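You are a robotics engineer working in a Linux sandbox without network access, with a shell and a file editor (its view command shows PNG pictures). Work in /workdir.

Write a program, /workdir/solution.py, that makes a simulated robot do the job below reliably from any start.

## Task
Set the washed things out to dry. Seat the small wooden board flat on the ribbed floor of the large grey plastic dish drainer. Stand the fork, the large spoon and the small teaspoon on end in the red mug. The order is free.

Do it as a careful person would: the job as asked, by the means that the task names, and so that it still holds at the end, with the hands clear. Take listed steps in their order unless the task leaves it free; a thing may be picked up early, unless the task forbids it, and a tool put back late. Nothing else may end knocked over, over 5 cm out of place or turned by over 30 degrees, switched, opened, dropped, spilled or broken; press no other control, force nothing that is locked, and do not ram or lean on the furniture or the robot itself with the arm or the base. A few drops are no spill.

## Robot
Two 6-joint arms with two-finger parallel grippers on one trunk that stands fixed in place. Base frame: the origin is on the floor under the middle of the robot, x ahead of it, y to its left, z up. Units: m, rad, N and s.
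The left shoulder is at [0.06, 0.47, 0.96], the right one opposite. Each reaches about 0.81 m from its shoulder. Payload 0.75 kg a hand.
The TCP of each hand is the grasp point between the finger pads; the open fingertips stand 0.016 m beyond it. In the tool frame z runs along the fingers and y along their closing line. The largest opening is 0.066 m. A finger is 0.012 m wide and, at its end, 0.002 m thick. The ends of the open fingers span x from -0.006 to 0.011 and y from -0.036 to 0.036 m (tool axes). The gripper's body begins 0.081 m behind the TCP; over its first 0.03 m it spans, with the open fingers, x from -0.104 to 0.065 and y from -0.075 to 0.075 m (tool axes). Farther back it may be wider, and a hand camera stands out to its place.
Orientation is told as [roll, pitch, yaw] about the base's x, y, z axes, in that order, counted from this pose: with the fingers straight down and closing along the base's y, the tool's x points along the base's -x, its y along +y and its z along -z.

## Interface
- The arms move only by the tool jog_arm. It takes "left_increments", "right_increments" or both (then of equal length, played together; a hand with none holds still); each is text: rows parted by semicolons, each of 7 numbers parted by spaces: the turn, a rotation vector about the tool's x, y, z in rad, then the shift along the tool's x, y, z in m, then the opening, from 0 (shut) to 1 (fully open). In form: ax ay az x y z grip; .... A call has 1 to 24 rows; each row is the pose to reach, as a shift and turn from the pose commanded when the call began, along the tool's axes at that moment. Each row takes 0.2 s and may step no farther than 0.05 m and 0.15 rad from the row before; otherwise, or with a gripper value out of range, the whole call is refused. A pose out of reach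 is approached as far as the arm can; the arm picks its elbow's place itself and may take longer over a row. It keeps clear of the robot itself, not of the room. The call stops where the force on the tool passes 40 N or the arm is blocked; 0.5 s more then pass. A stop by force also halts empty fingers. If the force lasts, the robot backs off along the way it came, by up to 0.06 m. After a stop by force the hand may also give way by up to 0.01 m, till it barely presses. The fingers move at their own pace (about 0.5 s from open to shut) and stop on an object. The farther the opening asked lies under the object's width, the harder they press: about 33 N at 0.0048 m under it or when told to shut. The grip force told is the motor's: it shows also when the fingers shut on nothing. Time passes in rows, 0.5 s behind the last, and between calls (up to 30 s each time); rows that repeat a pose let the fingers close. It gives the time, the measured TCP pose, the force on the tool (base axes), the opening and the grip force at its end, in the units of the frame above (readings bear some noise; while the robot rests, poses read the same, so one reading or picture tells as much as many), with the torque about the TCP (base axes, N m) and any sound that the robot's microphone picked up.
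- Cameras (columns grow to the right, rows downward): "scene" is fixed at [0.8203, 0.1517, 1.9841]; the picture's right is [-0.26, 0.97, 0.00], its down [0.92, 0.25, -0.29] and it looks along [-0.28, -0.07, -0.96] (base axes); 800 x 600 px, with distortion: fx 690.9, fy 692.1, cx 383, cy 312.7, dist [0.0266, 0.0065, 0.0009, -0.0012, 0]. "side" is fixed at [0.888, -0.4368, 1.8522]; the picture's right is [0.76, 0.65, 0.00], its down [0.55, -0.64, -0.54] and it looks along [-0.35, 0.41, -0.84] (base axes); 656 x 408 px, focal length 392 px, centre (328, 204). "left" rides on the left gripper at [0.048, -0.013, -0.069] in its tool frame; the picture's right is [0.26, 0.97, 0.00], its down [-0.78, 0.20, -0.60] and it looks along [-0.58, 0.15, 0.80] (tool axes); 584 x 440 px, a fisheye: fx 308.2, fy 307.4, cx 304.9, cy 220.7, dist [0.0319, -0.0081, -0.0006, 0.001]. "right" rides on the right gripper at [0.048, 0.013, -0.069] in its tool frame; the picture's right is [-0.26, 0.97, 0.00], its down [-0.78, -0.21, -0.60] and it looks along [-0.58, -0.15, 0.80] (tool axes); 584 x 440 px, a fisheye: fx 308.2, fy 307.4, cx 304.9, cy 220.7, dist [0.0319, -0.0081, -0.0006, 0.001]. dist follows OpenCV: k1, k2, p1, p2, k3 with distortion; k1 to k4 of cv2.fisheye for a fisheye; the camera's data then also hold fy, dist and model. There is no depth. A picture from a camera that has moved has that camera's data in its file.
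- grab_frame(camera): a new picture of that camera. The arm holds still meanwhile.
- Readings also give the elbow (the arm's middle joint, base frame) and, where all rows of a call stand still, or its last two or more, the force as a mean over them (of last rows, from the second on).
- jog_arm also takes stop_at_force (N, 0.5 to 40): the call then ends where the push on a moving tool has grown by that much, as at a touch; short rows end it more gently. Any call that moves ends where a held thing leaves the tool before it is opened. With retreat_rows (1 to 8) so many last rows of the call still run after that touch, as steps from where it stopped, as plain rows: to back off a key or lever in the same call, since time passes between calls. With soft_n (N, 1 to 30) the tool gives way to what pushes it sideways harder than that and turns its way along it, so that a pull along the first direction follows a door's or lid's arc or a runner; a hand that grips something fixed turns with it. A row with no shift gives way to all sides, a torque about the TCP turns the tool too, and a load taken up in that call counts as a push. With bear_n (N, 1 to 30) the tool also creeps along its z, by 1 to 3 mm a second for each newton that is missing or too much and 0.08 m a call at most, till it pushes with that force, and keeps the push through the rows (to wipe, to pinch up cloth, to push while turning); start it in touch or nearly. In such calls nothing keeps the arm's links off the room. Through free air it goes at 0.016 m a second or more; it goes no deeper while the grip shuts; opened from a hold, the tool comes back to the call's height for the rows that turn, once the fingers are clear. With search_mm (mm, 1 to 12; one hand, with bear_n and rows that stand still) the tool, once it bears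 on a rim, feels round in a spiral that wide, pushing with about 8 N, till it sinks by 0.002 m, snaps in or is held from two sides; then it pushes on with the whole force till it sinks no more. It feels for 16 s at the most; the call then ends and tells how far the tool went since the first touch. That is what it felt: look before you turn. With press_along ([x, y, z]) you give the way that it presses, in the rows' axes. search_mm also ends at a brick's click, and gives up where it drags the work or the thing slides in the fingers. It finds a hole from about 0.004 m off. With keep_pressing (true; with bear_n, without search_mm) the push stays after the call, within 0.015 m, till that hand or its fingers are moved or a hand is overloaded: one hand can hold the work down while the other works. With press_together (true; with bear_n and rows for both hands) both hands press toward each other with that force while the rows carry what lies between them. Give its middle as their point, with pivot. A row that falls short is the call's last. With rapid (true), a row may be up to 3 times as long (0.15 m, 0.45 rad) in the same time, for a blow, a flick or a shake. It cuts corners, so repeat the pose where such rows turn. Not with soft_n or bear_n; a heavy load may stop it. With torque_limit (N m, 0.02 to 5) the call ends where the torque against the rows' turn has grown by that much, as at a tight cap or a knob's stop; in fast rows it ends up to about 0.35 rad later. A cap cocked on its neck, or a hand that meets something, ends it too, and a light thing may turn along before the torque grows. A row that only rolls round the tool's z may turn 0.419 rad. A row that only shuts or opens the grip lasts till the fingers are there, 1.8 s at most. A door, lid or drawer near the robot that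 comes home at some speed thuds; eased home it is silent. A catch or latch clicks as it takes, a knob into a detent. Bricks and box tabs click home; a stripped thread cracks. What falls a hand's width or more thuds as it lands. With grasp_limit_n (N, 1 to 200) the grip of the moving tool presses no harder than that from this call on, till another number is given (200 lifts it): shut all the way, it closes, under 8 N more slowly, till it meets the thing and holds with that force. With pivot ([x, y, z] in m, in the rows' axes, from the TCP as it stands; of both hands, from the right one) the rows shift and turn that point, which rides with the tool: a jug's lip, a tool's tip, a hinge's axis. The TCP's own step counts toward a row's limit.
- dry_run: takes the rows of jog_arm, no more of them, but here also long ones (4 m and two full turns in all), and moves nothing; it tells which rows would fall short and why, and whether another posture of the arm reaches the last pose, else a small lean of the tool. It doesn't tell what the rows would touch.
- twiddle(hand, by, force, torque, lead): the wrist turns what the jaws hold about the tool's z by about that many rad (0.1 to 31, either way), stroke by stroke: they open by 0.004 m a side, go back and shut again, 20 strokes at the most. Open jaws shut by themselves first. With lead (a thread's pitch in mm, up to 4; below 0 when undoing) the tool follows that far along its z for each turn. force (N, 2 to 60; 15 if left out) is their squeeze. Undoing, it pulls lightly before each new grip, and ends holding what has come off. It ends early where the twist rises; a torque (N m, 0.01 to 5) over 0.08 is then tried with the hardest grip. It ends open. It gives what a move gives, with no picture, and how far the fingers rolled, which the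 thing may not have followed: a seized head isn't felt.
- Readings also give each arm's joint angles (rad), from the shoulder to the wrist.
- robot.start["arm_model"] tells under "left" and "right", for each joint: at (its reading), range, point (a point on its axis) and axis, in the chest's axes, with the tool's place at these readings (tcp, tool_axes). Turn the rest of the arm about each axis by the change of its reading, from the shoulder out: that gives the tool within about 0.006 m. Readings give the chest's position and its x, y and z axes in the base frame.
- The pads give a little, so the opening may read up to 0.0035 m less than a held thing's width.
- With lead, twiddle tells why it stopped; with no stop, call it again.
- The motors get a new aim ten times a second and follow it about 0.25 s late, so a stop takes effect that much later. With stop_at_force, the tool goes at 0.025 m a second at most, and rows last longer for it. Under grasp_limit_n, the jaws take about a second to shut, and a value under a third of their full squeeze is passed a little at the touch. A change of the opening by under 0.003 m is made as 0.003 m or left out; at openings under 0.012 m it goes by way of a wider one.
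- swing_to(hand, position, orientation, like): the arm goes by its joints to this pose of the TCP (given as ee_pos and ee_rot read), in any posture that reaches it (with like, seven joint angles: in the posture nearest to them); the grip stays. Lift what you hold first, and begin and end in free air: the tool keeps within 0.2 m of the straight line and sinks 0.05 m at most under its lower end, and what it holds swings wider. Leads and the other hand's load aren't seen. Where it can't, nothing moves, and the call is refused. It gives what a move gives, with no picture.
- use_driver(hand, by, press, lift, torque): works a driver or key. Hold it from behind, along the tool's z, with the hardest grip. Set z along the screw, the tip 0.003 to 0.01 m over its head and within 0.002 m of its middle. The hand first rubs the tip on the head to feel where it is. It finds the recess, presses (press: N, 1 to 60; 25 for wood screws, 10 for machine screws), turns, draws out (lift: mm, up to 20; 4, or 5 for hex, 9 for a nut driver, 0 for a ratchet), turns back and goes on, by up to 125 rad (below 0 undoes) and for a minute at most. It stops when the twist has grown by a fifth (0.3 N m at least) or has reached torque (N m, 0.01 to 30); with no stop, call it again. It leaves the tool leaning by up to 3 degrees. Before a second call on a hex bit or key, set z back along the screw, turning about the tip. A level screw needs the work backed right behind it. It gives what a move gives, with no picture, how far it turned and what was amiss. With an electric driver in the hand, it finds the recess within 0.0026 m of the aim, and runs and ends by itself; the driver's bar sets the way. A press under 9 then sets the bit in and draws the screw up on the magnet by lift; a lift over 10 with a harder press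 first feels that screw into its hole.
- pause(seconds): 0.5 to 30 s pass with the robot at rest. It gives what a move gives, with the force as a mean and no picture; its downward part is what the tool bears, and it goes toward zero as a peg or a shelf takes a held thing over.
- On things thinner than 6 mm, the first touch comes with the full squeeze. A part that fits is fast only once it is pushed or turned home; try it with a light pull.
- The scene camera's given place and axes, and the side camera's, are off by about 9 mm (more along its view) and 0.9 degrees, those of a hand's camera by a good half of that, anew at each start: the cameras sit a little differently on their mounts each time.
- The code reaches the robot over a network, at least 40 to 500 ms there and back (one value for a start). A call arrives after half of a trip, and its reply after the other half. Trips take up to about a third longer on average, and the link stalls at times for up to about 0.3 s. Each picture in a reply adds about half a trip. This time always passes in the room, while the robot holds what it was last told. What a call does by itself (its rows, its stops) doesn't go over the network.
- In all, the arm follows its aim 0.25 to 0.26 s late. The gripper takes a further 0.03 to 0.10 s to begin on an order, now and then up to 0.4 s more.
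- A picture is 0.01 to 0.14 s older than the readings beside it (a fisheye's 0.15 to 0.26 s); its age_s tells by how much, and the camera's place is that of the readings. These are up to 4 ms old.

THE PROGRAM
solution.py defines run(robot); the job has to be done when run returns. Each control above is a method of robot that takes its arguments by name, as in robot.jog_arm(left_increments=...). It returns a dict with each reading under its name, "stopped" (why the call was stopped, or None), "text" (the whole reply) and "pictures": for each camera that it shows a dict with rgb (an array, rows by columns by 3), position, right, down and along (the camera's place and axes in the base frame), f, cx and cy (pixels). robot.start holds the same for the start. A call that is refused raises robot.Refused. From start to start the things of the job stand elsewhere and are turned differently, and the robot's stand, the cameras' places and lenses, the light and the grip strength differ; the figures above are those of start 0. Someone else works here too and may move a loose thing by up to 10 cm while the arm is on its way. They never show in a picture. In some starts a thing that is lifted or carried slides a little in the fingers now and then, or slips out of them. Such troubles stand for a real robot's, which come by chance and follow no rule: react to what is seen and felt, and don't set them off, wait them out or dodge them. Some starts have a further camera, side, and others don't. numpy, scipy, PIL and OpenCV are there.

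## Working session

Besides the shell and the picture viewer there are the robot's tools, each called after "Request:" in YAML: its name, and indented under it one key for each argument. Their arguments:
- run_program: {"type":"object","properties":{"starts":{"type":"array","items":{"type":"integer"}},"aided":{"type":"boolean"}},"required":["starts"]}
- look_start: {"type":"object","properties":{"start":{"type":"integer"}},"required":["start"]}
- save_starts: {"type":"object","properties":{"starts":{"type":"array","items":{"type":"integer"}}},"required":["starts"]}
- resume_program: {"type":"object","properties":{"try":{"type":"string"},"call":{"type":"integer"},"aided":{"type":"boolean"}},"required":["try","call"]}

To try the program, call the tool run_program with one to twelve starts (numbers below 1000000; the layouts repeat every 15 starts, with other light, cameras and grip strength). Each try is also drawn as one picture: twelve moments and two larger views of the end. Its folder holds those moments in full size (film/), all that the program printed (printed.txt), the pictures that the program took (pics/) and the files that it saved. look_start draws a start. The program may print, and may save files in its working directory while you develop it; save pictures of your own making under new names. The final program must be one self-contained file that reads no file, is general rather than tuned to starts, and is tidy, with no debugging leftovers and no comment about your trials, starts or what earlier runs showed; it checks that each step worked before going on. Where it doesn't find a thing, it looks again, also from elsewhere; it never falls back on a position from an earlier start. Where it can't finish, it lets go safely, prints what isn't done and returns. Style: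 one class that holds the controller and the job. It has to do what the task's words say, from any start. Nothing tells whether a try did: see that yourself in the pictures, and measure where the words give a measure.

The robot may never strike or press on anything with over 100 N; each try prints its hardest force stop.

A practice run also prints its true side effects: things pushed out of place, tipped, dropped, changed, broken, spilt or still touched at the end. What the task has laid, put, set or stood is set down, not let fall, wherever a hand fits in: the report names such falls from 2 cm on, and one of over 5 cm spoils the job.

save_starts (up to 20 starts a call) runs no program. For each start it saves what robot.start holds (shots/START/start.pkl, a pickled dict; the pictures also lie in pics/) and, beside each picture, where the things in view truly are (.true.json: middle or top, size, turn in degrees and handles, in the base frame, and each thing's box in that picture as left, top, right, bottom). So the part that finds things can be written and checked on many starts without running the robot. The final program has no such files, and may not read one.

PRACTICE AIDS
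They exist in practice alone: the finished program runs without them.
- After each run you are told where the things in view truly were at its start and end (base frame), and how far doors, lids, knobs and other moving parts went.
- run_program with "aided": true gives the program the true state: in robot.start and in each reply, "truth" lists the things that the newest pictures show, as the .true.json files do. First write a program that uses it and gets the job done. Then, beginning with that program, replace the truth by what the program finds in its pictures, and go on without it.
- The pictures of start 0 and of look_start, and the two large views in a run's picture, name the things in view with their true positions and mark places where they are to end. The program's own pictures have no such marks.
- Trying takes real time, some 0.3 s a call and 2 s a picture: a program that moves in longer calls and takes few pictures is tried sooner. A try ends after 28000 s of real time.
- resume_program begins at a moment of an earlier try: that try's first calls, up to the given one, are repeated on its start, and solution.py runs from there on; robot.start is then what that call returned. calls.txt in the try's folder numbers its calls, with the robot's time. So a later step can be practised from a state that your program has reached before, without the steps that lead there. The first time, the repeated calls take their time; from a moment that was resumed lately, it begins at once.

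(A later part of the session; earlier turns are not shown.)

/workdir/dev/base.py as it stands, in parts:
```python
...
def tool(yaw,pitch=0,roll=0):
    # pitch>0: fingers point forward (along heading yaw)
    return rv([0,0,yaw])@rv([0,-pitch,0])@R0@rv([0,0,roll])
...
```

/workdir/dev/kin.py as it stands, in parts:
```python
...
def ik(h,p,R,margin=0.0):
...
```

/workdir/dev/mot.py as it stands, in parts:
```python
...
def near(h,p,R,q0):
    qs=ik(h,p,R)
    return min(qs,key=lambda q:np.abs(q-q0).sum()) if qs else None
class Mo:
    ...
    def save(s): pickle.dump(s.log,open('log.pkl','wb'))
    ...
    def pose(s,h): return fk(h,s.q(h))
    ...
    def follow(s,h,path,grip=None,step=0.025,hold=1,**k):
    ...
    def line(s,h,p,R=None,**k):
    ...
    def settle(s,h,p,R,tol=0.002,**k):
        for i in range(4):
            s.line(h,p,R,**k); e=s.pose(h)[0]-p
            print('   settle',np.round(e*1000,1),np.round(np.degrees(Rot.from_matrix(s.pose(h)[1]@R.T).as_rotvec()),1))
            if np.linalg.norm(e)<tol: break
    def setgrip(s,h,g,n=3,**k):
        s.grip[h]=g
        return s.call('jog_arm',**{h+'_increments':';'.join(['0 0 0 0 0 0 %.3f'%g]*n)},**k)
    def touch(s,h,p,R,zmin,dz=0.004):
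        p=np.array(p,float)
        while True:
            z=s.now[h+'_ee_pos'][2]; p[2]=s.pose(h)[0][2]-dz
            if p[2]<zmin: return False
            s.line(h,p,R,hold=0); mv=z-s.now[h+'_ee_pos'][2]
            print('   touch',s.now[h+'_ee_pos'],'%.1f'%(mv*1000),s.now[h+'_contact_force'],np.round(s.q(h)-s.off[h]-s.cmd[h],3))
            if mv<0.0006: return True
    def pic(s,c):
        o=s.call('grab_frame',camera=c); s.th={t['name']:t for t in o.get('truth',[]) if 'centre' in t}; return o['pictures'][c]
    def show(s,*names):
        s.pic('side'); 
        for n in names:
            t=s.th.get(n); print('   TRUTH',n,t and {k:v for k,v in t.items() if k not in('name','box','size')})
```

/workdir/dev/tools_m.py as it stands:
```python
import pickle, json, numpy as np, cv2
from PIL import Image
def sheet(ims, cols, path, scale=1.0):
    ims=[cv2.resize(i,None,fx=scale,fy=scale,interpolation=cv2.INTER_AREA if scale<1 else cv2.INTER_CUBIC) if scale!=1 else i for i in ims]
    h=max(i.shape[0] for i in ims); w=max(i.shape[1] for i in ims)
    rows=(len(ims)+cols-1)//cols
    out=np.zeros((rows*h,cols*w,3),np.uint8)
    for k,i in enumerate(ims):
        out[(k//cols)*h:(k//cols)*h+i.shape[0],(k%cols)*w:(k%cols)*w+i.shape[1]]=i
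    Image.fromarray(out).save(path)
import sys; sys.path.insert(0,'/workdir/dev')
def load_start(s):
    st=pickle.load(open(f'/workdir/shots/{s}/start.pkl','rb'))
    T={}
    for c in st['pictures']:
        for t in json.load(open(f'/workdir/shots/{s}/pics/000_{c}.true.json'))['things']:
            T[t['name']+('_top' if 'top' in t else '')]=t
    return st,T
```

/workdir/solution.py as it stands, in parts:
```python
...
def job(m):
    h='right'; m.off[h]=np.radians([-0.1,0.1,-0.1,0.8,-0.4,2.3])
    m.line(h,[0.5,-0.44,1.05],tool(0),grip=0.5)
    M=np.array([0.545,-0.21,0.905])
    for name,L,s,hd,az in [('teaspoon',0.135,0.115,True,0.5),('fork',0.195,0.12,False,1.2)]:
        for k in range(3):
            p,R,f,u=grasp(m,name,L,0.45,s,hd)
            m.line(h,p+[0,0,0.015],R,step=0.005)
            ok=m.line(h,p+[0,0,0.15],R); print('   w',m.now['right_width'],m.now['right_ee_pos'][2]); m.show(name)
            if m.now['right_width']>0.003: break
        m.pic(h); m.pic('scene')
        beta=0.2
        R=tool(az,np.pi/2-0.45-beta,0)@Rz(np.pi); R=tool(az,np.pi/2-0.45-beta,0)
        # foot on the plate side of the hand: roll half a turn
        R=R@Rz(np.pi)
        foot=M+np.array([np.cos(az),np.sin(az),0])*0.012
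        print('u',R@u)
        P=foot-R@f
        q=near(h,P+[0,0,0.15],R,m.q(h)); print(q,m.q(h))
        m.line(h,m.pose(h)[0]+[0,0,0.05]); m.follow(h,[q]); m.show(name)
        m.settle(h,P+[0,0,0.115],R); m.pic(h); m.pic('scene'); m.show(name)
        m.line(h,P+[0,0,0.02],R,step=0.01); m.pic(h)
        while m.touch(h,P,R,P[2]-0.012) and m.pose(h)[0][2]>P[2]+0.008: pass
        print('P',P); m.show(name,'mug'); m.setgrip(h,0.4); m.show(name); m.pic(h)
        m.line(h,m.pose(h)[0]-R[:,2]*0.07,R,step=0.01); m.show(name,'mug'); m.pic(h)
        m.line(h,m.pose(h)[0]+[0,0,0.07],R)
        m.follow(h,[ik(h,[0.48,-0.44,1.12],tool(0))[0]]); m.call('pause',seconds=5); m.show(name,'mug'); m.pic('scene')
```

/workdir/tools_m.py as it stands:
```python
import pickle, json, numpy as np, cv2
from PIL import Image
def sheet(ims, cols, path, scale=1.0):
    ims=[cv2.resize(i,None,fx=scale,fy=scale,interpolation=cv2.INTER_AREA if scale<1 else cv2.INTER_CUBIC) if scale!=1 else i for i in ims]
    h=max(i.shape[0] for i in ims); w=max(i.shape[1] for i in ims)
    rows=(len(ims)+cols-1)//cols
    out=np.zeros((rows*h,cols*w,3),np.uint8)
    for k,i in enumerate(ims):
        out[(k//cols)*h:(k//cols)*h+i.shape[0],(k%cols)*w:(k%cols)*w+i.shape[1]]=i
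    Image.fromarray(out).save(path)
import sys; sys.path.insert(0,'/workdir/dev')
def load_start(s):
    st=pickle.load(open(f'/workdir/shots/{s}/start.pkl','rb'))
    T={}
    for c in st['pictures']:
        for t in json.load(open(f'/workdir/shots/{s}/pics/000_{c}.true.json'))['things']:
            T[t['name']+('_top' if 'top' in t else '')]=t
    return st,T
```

Request:
run_program:
  starts: [0]
  aided: true

```text
start 0: the program crashed; ended at 31 s after 23 calls; force stops 0; side effects: teaspoon is still touched; picture: runs/007_start0/film.png
truly, at the start (base frame, m): small board middle [0.521, 0.016, 0.904], turned 6.0 degrees; plastic dish drainer top [0.702, 0.315, 0.92], turned -96.0 degrees; teaspoon middle [0.51, -0.32, 0.904], turned -90.0 degrees; fork middle [0.519, -0.438, 0.904], turned 92.0 degrees; dessert spoon middle [0.555, -0.104, 0.904], turned -78.0 degrees; mug middle [0.539, -0.226, 0.946], turned -109.0 degrees; dishwasher power button middle [0.404, -0.225, 0.776], slid to -0.0 (shut 0.0, open 0.003); dishwasher start button middle [0.407, -0.18, 0.753], slid to -0.0 (shut 0.0, open 0.003); dishwasher half load button middle [0.409, -0.142, 0.753], slid to -0.0 (shut 0.0, open 0.003); dishwasher cancel button middle [0.412, -0.105, 0.753], slid to -0.0 (shut 0.0, open 0.003); plastic dish drainer middle [0.732, 0.312, 0.949], turned -96.0 degrees; draining mat middle [0.755, 0.46, 0.906], turned -92.0 degrees; drip towel middle [0.755, 0.46, 0.902], turned -92.0 degrees; wire dish rack middle [0.732, 0.668, 0.948], turned -96.0 degrees; dishwasher programme dial middle [0.414, 0.02, 0.772], turned to -0.0 degrees (shut 0.0, open 120.0)
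truly, at the end (base frame, m): small board middle [0.521, 0.016, 0.904], turned 6.0 degrees; plastic dish drainer top [0.702, 0.315, 0.92], turned -96.0 degrees; teaspoon middle [0.509, -0.324, 1.114], turned -89.0 degrees; mug top [0.545, -0.21, 0.905], turned -109.0 degrees; fork middle [0.519, -0.438, 0.904], turned 92.0 degrees; dessert spoon middle [0.555, -0.104, 0.904], turned -78.0 degrees; mug middle [0.539, -0.226, 0.946], turned -109.0 degrees; dishwasher power button middle [0.404, -0.225, 0.776], slid to -0.0 (shut 0.0, open 0.003); dishwasher start button middle [0.407, -0.18, 0.753], slid to -0.0 (shut 0.0, open 0.003); plastic dish drainer middle [0.732, 0.312, 0.949], turned -96.0 degrees; dishwasher half load button middle [0.409, -0.142, 0.753], slid to -0.0 (shut 0.0, open 0.003); draining mat middle [0.755, 0.46, 0.906], turned -92.0 degrees; drip towel middle [0.755, 0.46, 0.902], turned -92.0 degrees; wire dish rack middle [0.732, 0.668, 0.948], turned -96.0 degrees; dishwasher cancel button middle [0.412, -0.105, 0.753], slid to -0.0 (shut 0.0, open 0.003)
truly, parts that move: dishwasher power button slides from 0 (shut) to 3 (open) mm: -0 at the start, -0 to -0 on the way, -0 at the end; dishwasher start button slides from 0 (shut) to 3 (open) mm: -0 at the start, -0 to -0 on the way, -0 at the end; dishwasher half load button slides from 0 (shut) to 3 (open) mm: -0 at the start, -0 to -0 on the way, -0 at the end; dishwasher cancel button slides from 0 (shut) to 3 (open) mm: -0 at the start, -0 to -0 on the way, -0 at the end; dishwasher programme dial turns from 0 (shut) to 120 (open) degrees: -0 at the start, -0 to -0 on the way, -0 at the end
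CASE teaspoon 0.45 200 0.115 z 0.918 w 0.0128 32.8 0.9184
   w 0.0128 1.0722
   TRUTH teaspoon {'centre': [0.51, -0.324, 1.059], 'yaw': -89.0, 'tilt': 1, 'foot_top_z': [1.054, 1.064]}
u [-0.16226549 -0.08736608 -0.98287185]
None [ 0.44025467 -0.06125467  1.67425467 -0.20803737  1.10101868  0.49014257]
Traceback (most recent call last):
  File "solution.py", line 148, in run
    try: job(m)
         ~~~^^^
  File "solution.py", line 182, in job
    m.line(h,m.pose(h)[0]+[0,0,0.05]); m.follow(h,[q]); m.show(name)
                                       ~~~~~~~~^^^^^^^
  File "solution.py", line 94, in follow
    small=np.abs(path[-1]-q)<0.05
                 ~~~~~~~~^~
TypeError: unsupported operand type(s) for -: 'NoneType' and 'float'
```

```bash
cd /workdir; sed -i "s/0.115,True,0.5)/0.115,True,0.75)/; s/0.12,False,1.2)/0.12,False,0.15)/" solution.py
```

```text
(no output)
```

Request:
run_program:
  starts: [0]
  aided: true

```text
start 0: the program ran to its end; ended at 178 s after 125 calls; force stops 0; side effects: none; picture: runs/008_start0/film.png
truly, at the start (base frame, m): small board middle [0.521, 0.016, 0.904], turned 6.0 degrees; plastic dish drainer top [0.702, 0.315, 0.92], turned -96.0 degrees; teaspoon middle [0.51, -0.32, 0.904], turned -90.0 degrees; fork middle [0.519, -0.438, 0.904], turned 92.0 degrees; dessert spoon middle [0.555, -0.104, 0.904], turned -78.0 degrees; mug middle [0.539, -0.226, 0.946], turned -109.0 degrees; dishwasher power button middle [0.404, -0.225, 0.776], slid to -0.0 (shut 0.0, open 0.003); dishwasher start button middle [0.407, -0.18, 0.753], slid to -0.0 (shut 0.0, open 0.003); dishwasher half load button middle [0.409, -0.142, 0.753], slid to -0.0 (shut 0.0, open 0.003); dishwasher cancel button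 middle [0.412, -0.105, 0.753], slid to -0.0 (shut 0.0, open 0.003); plastic dish drainer middle [0.732, 0.312, 0.949], turned -96.0 degrees; draining mat middle [0.755, 0.46, 0.906], turned -92.0 degrees; drip towel middle [0.755, 0.46, 0.902], turned -92.0 degrees; wire dish rack middle [0.732, 0.668, 0.948], turned -96.0 degrees; dishwasher programme dial middle [0.414, 0.02, 0.772], turned to -0.0 degrees (shut 0.0, open 120.0)
truly, at the end (base frame, m): small board middle [0.521, 0.016, 0.904], turned 6.0 degrees; plastic dish drainer top [0.702, 0.315, 0.92], turned -96.0 degrees; teaspoon middle [0.549, -0.186, 0.972], turned 157.0 degrees; mug top [0.545, -0.21, 0.905], turned -109.0 degrees; fork middle [0.57, -0.205, 0.988], turned -84.0 degrees; dessert spoon middle [0.555, -0.104, 0.904], turned -78.0 degrees; mug middle [0.539, -0.226, 0.946], turned -109.0 degrees; sports bottle cap middle [0.546, -0.785, 1.106], turned 150.0 degrees; sports bottle middle [0.546, -0.785, 1.001], turned 150.0 degrees; sports bottle cap middle [0.487, -0.821, 1.106], turned -145.0 degrees; sports bottle middle [0.487, -0.821, 1.001], turned -145.0 degrees; plastic dish drainer middle [0.732, 0.312, 0.949], turned -96.0 degrees; dishwasher power button middle [0.404, -0.225, 0.776], slid to -0.0 (shut 0.0, open 0.003); draining mat middle [0.755, 0.46, 0.906], turned -92.0 degrees; drip towel middle [0.755, 0.46, 0.902], turned -92.0 degrees; mixer bottle middle [0.347, -0.838, 1.056], turned -152.0 degrees
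truly, parts that move: dishwasher power button slides from 0 (shut) to 3 (open) mm: -0 at the start, -0 to -0 on the way, -0 at the end; dishwasher start button slides from 0 (shut) to 3 (open) mm: -0 at the start, -0 to -0 on the way, -0 at the end; dishwasher half load button slides from 0 (shut) to 3 (open) mm: -0 at the start, -0 to -0 on the way, -0 at the end; dishwasher cancel button slides from 0 (shut) to 3 (open) mm: -0 at the start, -0 to -0 on the way, -0 at the end; dishwasher programme dial turns from 0 (shut) to 120 (open) degrees: -0 at the start, -0 to -0 on the way, -0 at the end
1.038]}
   TRUTH teaspoon {'centre': [0.555, -0.187, 0.972], 'yaw': 133.0, 'tilt': 77, 'foot_top_z': [0.905, 1.038]}
   TRUTH mug {'centre': [0.539, -0.226, 0.946], 'yaw': -109.0, 'tilt': 0, 'foot_top_z': [0.9, 0.992]}
   TRUTH teaspoon {'centre': [0.555, -0.187, 0.972], 'yaw': 133.0, 'tilt': 77, 'foot_top_z': [0.905, 1.038]}
   TRUTH mug {'centre': [0.539, -0.226, 0.946], 'yaw': -109.0, 'tilt': 0, 'foot_top_z': [0.9, 0.992]}
CASE fork 0.45 200 0.12 z 0.9177 w 0.0128 33.6 0.9178
   w 0.0128 1.0695
   TRUTH fork {'centre': [0.519, -0.44, 1.056], 'yaw': 92.0, 'tilt': 1, 'foot_top_z': [1.051, 1.061]}
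u [-0.18059582 -0.02862696 -0.98314071]
[ 0.60594752  0.23471277  1.13114619 -0.44343268  0.95618254 -2.58574497] [ 0.07525467 -0.05425467  1.67425467 -0.01403737  1.05201868  0.04014257]
   TRUTH fork {'centre': [0.573, -0.208, 1.148], 'yaw': -81.0, 'tilt': 79, 'foot_top_z': [1.051, 1.245]}
   settle [ 0.4 -0.5  0.3] [ 0.2 -0.1 -0. ]
   TRUTH fork {'centre': [0.573, -0.207, 1.11], 'yaw': -82.0, 'tilt': 80, 'foot_top_z': [1.013, 1.207]}
   touch [0.5618, -0.2063, 1.0414] 7.3 [7.3, 6.2, 3.9] [ 0.005  0.024 -0.005  0.002  0.006  0.004]
   touch [0.563, -0.2078, 1.0388] 2.6 [4.1, 4.4, 5.2] [ 0.004  0.014 -0.004  0.004  0.004 -0.005]
   touch [0.563, -0.2089, 1.0367] 2.1 [0.0, 1.9, 5.1] [ 0.002  0.005 -0.002  0.004  0.003 -0.005]
   touch [0.5632, -0.2088, 1.0331] 3.6 [1.4, 2.6, 6.4] [-0.001  0.004  0.003 -0.002 -0.     0.001]
   touch [0.564, -0.2094, 1.0286] 4.5 [1.8, 2.2, 5.9] [-0.002  0.006  0.001 -0.002  0.004  0.004]
   touch [0.5641, -0.2084, 1.0277] 0.9 [1.8, 1.4, 7.4] [-0.004  0.003 -0.006  0.001  0.01  -0.005]
   touch [0.5642, -0.2073, 1.0276] 0.1 [6.2, 3.9, 11.4] [-0.006 -0.001 -0.006 -0.007 -0.    -0.008]
P [ 0.56417072 -0.20594824  1.02783501]
   TRUTH fork {'centre': [0.568, -0.208, 0.997], 'yaw': -79.0, 'tilt': 68, 'foot_top_z': [0.905, 1.088]}
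   TRUTH mug {'centre': [0.539, -0.226, 0.946], 'yaw': -109.0, 'tilt': 0, 'foot_top_z': [0.9, 0.992]}
   TRUTH fork {'centre': [0.57, -0.205, 0.988], 'yaw': -84.0, 'tilt': 56, 'foot_top_z': [0.905, 1.071]}
   TRUTH fork {'centre': [0.57, -0.205, 0.988], 'yaw': -84.0, 'tilt': 56, 'foot_top_z': [0.905, 1.071]}
   TRUTH mug {'centre': [0.539, -0.226, 0.946], 'yaw': -109.0, 'tilt': 0, 'foot_top_z': [0.9, 0.992]}
   TRUTH fork {'centre': [0.57, -0.205, 0.988], 'yaw': -84.0, 'tilt': 56, 'foot_top_z': [0.905, 1.071]}
   TRUTH mug {'centre': [0.539, -0.226, 0.946], 'yaw': -109.0, 'tilt': 0, 'foot_top_z': [0.9, 0.992]}
```

```bash
cd /workdir; head -24 runs/008_start0/printed.txt | cut -c1-150; python3 -c "
from tools_m import *
L=pickle.load(open('runs/008_start0/log.pkl','rb'))
P=[(k['camera'],list(o['pictures'].values())[0]['rgb']) for n,k,o in L if n=='grab_frame']
R=[i for c,i in P if c=='right']; S=[i for c,i in P if c=='scene']; print(len(R),len(S))
g=lambda i:(255*(i/255)**0.7).astype(np.uint8)
cr=lambda i:cv2.resize(i[130:350,40:332],None,fx=2,fy=2,interpolation=cv2.INTER_CUBIC)
sheet([g(i) for i in (R[2],R[5],R[8],R[11],cr(S[6]),cr(S[7]))],3,'/tmp/a.png',1.0)
"
```

```text
CASE teaspoon 0.45 200 0.115 z 0.9181 w 0.0128 32.8 0.9183
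STOP stopped in row 5 (right hand): the held thing left the tool; the commanded pose is now the measured one
   w 0.0 1.0288
   TRUTH teaspoon {'centre': [0.498, -0.324, 0.904], 'yaw': -83.0, 'tilt': 0, 'foot_top_z': [0.9, 0.908]}
CASE teaspoon 0.45 200 0.115 z 0.9138 w 0.0128 32.9 0.9138
   w 0.0128 1.0676
   TRUTH teaspoon {'centre': [0.5, -0.333, 1.059], 'yaw': -85.0, 'tilt': 1, 'foot_top_z': [1.054, 1.064]}
u [-0.13176723 -0.13936596 -0.98143493]
[0.42842337 0.2139854  1.17967607 0.33242826 0.88043321 2.72623577] [ 0.39125467 -0.12225467  1.75625467 -0.13803737  1.05801868  0.31214257]
   TRUTH teaspoon {'centre': [0.552, -0.19, 1.118], 'yaw': 133.0, 'tilt': 79, 'foot_top_z': [1.05, 1.185]}
   settle [ 1.5  0.4 -4.1] [-0.4  0.4 -0.1]
   settle [-0.5  1.4 -1.8] [ 0.2 -0.3  0.4]
   settle [-1.4  0.4  0.4] [0.1 0.1 0.1]
   TRUTH teaspoon {'centre': [0.553, -0.19, 1.082], 'yaw': 133.0, 'tilt': 80, 'foot_top_z': [1.015, 1.149]}
   touch [0.5553, -0.1886, 1.0379] 4.2 [2.7, 0.3, 6.4] [-0.002  0.01  -0.005  0.001  0.001 -0.007]
   touch [0.5553, -0.188, 1.0367] 1.2 [1.7, 0.4, 4.9] [-0.003  0.01  -0.012 -0.006  0.004  0.005]
   touch [0.553, -0.1881, 1.0315] 5.2 [2.4, -0.2, 5.4] [-0.003  0.009 -0.009 -0.003  0.006  0.005]
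   touch [0.5533, -0.1876, 1.0272] 4.3 [1.9, 0.3, 7.6] [ 0.001  0.01  -0.011 -0.009  0.012  0.014]
   touch [0.5544, -0.1867, 1.0269] 0.3 [12.1, 6.0, 10.8] [ 0.004  0.006 -0.008  0.014 -0.001 -0.006]
P [ 0.55639538 -0.18796678  1.02224206]
   TRUTH teaspoon {'centre': [0.554, -0.189, 0.972], 'yaw': 132.0, 'tilt': 79, 'foot_top_z': [0.905, 1.039]}
   TRUTH mug {'centre': [0.539, -0.226, 0.946], 'yaw': -109.0, 'tilt': 0, 'foot_top_z': [0.9, 0.992]}
   TRUTH teaspoon {'centre': [0.555, -0.187, 0.972], 'yaw': 133.0, 'tilt': 77, 'foot_top_z': [0.905, 1.038]}
   TRUTH teaspoon {'centre': [0.555, -0.187, 0.972], 'yaw': 133.0, 'tilt': 77, 'foot_top_z': [0.905, 1.038]}
13 9
```

View /tmp/a.png

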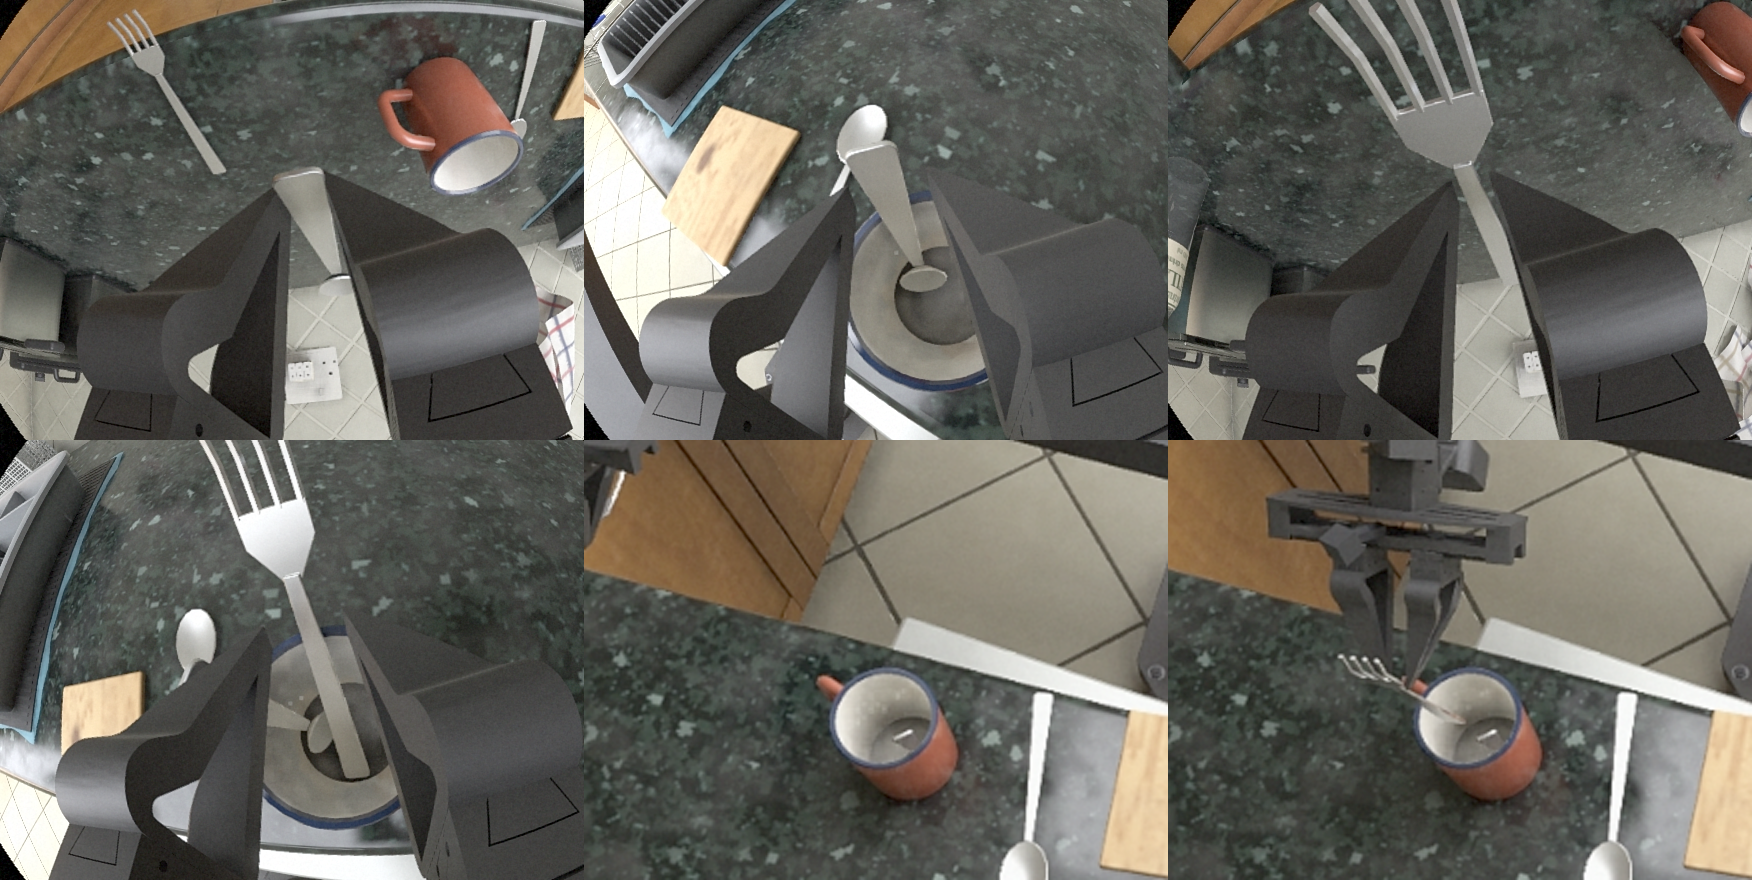

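```bash
cd /workdir
cat dev/base.py dev/kin.py dev/mot.py > solution.py; cat >> solution.py <<'E'
def run(robot):
    m=Mo(robot)
    try: job(m)
    finally: m.save()
import io,contextlib
quiet=lambda: contextlib.redirect_stdout(io.StringIO())
def job(m):
    h='left'; m.off[h]=np.radians([1,-.1,.2,-1.6,1.4,3]); N='small board'
    R=tool(-0.75,0.55); tip=np.array([0.53,0.016,0.94]); P=tip-R@[0.008,0,0.016]
    m.follow(h,[near(h,P+[0,0,0.15],R,m.q(h))],grip=0.75); m.pic(h)
    with quiet():
        m.settle(h,P,R)
        while m.touch(h,P,R,0.9) and m.now['left_ee_pos'][2]>0.934: pass
    print(m.now['left_ee_pos'],m.now['left_contact_force']); m.pic(h); m.show(N)
    p=m.pose(h)[0]
    for k in (1,2,3):
        m.line(h,p+[-0.015*k,0,-0.004],R,step=0.005); print(m.pose(h)[0]-p,m.now['left_contact_force']); m.show(N)
    m.pic(h)
    m.line(h,m.pose(h)[0]+[0,0,0.08],R); m.pic(h); m.show(N)
    t=m.th[N]; a=np.radians(t['yaw']); c=np.array(t['centre']); u=np.array([np.cos(a),np.sin(a),0])
    az=a-0.3; R=tool(az,np.pi/2-0.05,np.pi/2)
    tip=c-u*(0.0675-0.028); P=tip-R@[0.003,0,0.016]
    q=[q for q in ik(h,P-R[:,2]*0.06+[0,0,0.12],R) if q[4]<0][0]; print(q)
    m.line(h,m.pose(h)[0]+[0,0,0.05]); m.follow(h,[q],grip=0.7); m.pic('side')
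    m.settle(h,P-R[:,2]*0.06,R); m.pic(h); m.pic('side')
    m.settle(h,P,R,step=0.01); m.pic(h); m.show(N)
    o=m.setgrip(h,0); print('w',o['left_width'],o['left_gripper_force']); m.show(N); m.pic(h)
    p,R=m.pose(h); f=R.T@(c-p); ub=R.T@u; nb=R.T@[0,0,1]
    m.line(h,p+[0,0,0.02],R,step=0.006); m.show(N)
    m.line(h,p+[0.03,0,0.15],R); m.show(N); m.pic(h)
    hd=np.radians(-6); th=np.radians(50); e=np.array([np.cos(hd),np.sin(hd),0]); Z=np.array([0,0,1.])
    d=e*np.cos(th)-Z*np.sin(th); n=e*np.sin(th)+Z*np.cos(th)
    R=np.c_[d,n,np.cross(d,n)]@np.c_[ub,nb,np.cross(ub,nb)].T
    far=np.array([0.702,0.315,0.924])+e*0.09; P=far-d*0.0675-R@f
    q=near(h,P+[0,0,0.11],R,m.q(h)); print(m.q(h),q)
    m.line(h,m.pose(h)[0]+[0,0.05,0.06])
    m.follow(h,[q]); m.show(N); m.pic(h)
    m.settle(h,P+[0,0,0.02],R); m.show(N)
    while m.touch(h,P,R,P[2]-0.015) and m.pose(h)[0][2]>P[2]+0.008: pass
    print(P); m.show(N); m.pic(h)
    p=m.pose(h)[0]
    for g in (0.3,0.5,0.75,1): m.setgrip(h,g,1); m.show(N)
    m.pic(h)
    low=p+R@[0.003,0,0.016]-n*0.035; end=far-e*0.145; end[2]=0.932
    for k in (1,2,3,4):
        m.line(h,p+(end-low)*k/4,R,step=0.005); print(m.now['left_ee_pos'],m.now['left_contact_force']); m.show(N)
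    m.pic(h)
    m.line(h,m.pose(h)[0]-e*0.015+[0,0,0.015],R,step=0.005); m.show(N)
    m.line(h,m.pose(h)[0]+[-0.01,0,0.12],R); m.show(N,'plastic dish drainer'); m.pic(h); m.pic('scene')
E
```

```text
(no output)
```

Request:
run_program:
  starts: [0]
  aided: true

```text
start 0: the program crashed; ended at 1 s after 1 calls; force stops 0; side effects: none; picture: runs/009_start0/film.png
truly, at the start (base frame, m): small board middle [0.521, 0.016, 0.904], turned 6.0 degrees; plastic dish drainer top [0.702, 0.315, 0.92], turned -96.0 degrees; teaspoon middle [0.51, -0.32, 0.904], turned -90.0 degrees; fork middle [0.519, -0.438, 0.904], turned 92.0 degrees; dessert spoon middle [0.555, -0.104, 0.904], turned -78.0 degrees; mug middle [0.539, -0.226, 0.946], turned -109.0 degrees; dishwasher power button middle [0.404, -0.225, 0.776], slid to -0.0 (shut 0.0, open 0.003); dishwasher start button middle [0.407, -0.18, 0.753], slid to -0.0 (shut 0.0, open 0.003); dishwasher half load button middle [0.409, -0.142, 0.753], slid to -0.0 (shut 0.0, open 0.003); dishwasher cancel button middle [0.412, -0.105, 0.753], slid to -0.0 (shut 0.0, open 0.003); plastic dish drainer middle [0.732, 0.312, 0.949], turned -96.0 degrees; draining mat middle [0.755, 0.46, 0.906], turned -92.0 degrees; drip towel middle [0.755, 0.46, 0.902], turned -92.0 degrees; wire dish rack middle [0.732, 0.668, 0.948], turned -96.0 degrees; dishwasher programme dial middle [0.414, 0.02, 0.772], turned to -0.0 degrees (shut 0.0, open 120.0)
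truly, at the end (base frame, m): small board middle [0.521, 0.016, 0.904], turned 6.0 degrees; plastic dish drainer top [0.702, 0.315, 0.92], turned -96.0 degrees; teaspoon middle [0.51, -0.32, 0.904], turned -90.0 degrees; fork middle [0.519, -0.438, 0.904], turned 92.0 degrees; dessert spoon middle [0.555, -0.104, 0.904], turned -78.0 degrees; mug middle [0.539, -0.226, 0.946], turned -109.0 degrees; dishwasher power button middle [0.404, -0.225, 0.776], slid to -0.0 (shut 0.0, open 0.003); dishwasher start button middle [0.407, -0.18, 0.753], slid to -0.0 (shut 0.0, open 0.003); dishwasher half load button middle [0.409, -0.142, 0.753], slid to -0.0 (shut 0.0, open 0.003); dishwasher cancel button middle [0.412, -0.105, 0.753], slid to -0.0 (shut 0.0, open 0.003); plastic dish drainer middle [0.732, 0.312, 0.949], turned -96.0 degrees; draining mat middle [0.755, 0.46, 0.906], turned -92.0 degrees; drip towel middle [0.755, 0.46, 0.902], turned -92.0 degrees; wire dish rack middle [0.732, 0.668, 0.948], turned -96.0 degrees; dishwasher programme dial middle [0.414, 0.02, 0.772], turned to -0.0 degrees (shut 0.0, open 120.0)
truly, parts that move: dishwasher power button slides from 0 (shut) to 3 (open) mm: -0 at the start, -0 to -0 on the way, -0 at the end; dishwasher start button slides from 0 (shut) to 3 (open) mm: -0 at the start, -0 to -0 on the way, -0 at the end; dishwasher half load button slides from 0 (shut) to 3 (open) mm: -0 at the start, -0 to -0 on the way, -0 at the end; dishwasher cancel button slides from 0 (shut) to 3 (open) mm: -0 at the start, -0 to -0 on the way, -0 at the end; dishwasher programme dial turns from 0 (shut) to 120 (open) degrees: -0 at the start, -0 to -0 on the way, -0 at the end
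Traceback (most recent call last):
  File "solution.py", line 148, in run
    try: job(m)
         ~~~^^^
  File "solution.py", line 155, in job
    m.follow(h,[near(h,P+[0,0,0.15],R,m.q(h))],grip=0.75); m.pic(h)
    ~~~~~~~~^^^^^^^^^^^^^^^^^^^^^^^^^^^^^^^^^^^^^^^^^^^^^
  File "solution.py", line 94, in follow
    small=np.abs(path[-1]-q)<0.05
                 ~~~~~~~~^~
TypeError: unsupported operand type(s) for -: 'NoneType' and 'float'
```

```bash
cd /workdir; ls; ls dev runs; wc -l dev/*.py solution.py
```

```text
dev
pics
runs
shots
solution.py
start0
tools_m.py
dev:
base.py
cam.py
fit1.py
fit2.py
getobs.py
kin.py
mot.py
reg.py
tools_m.py
truecam.py

runs:
002_start0
003_start0
004_start0
004_start3
004_start6
005_start0
006_start0
007_start0
008_start0
009_start0
   36 dev/base.py
   42 dev/cam.py
   23 dev/fit1.py
   37 dev/fit2.py
   21 dev/getobs.py
   28 dev/kin.py
   81 dev/mot.py
   55 dev/reg.py
   18 dev/tools_m.py
   21 dev/truecam.py
  194 solution.py
  556 total
```

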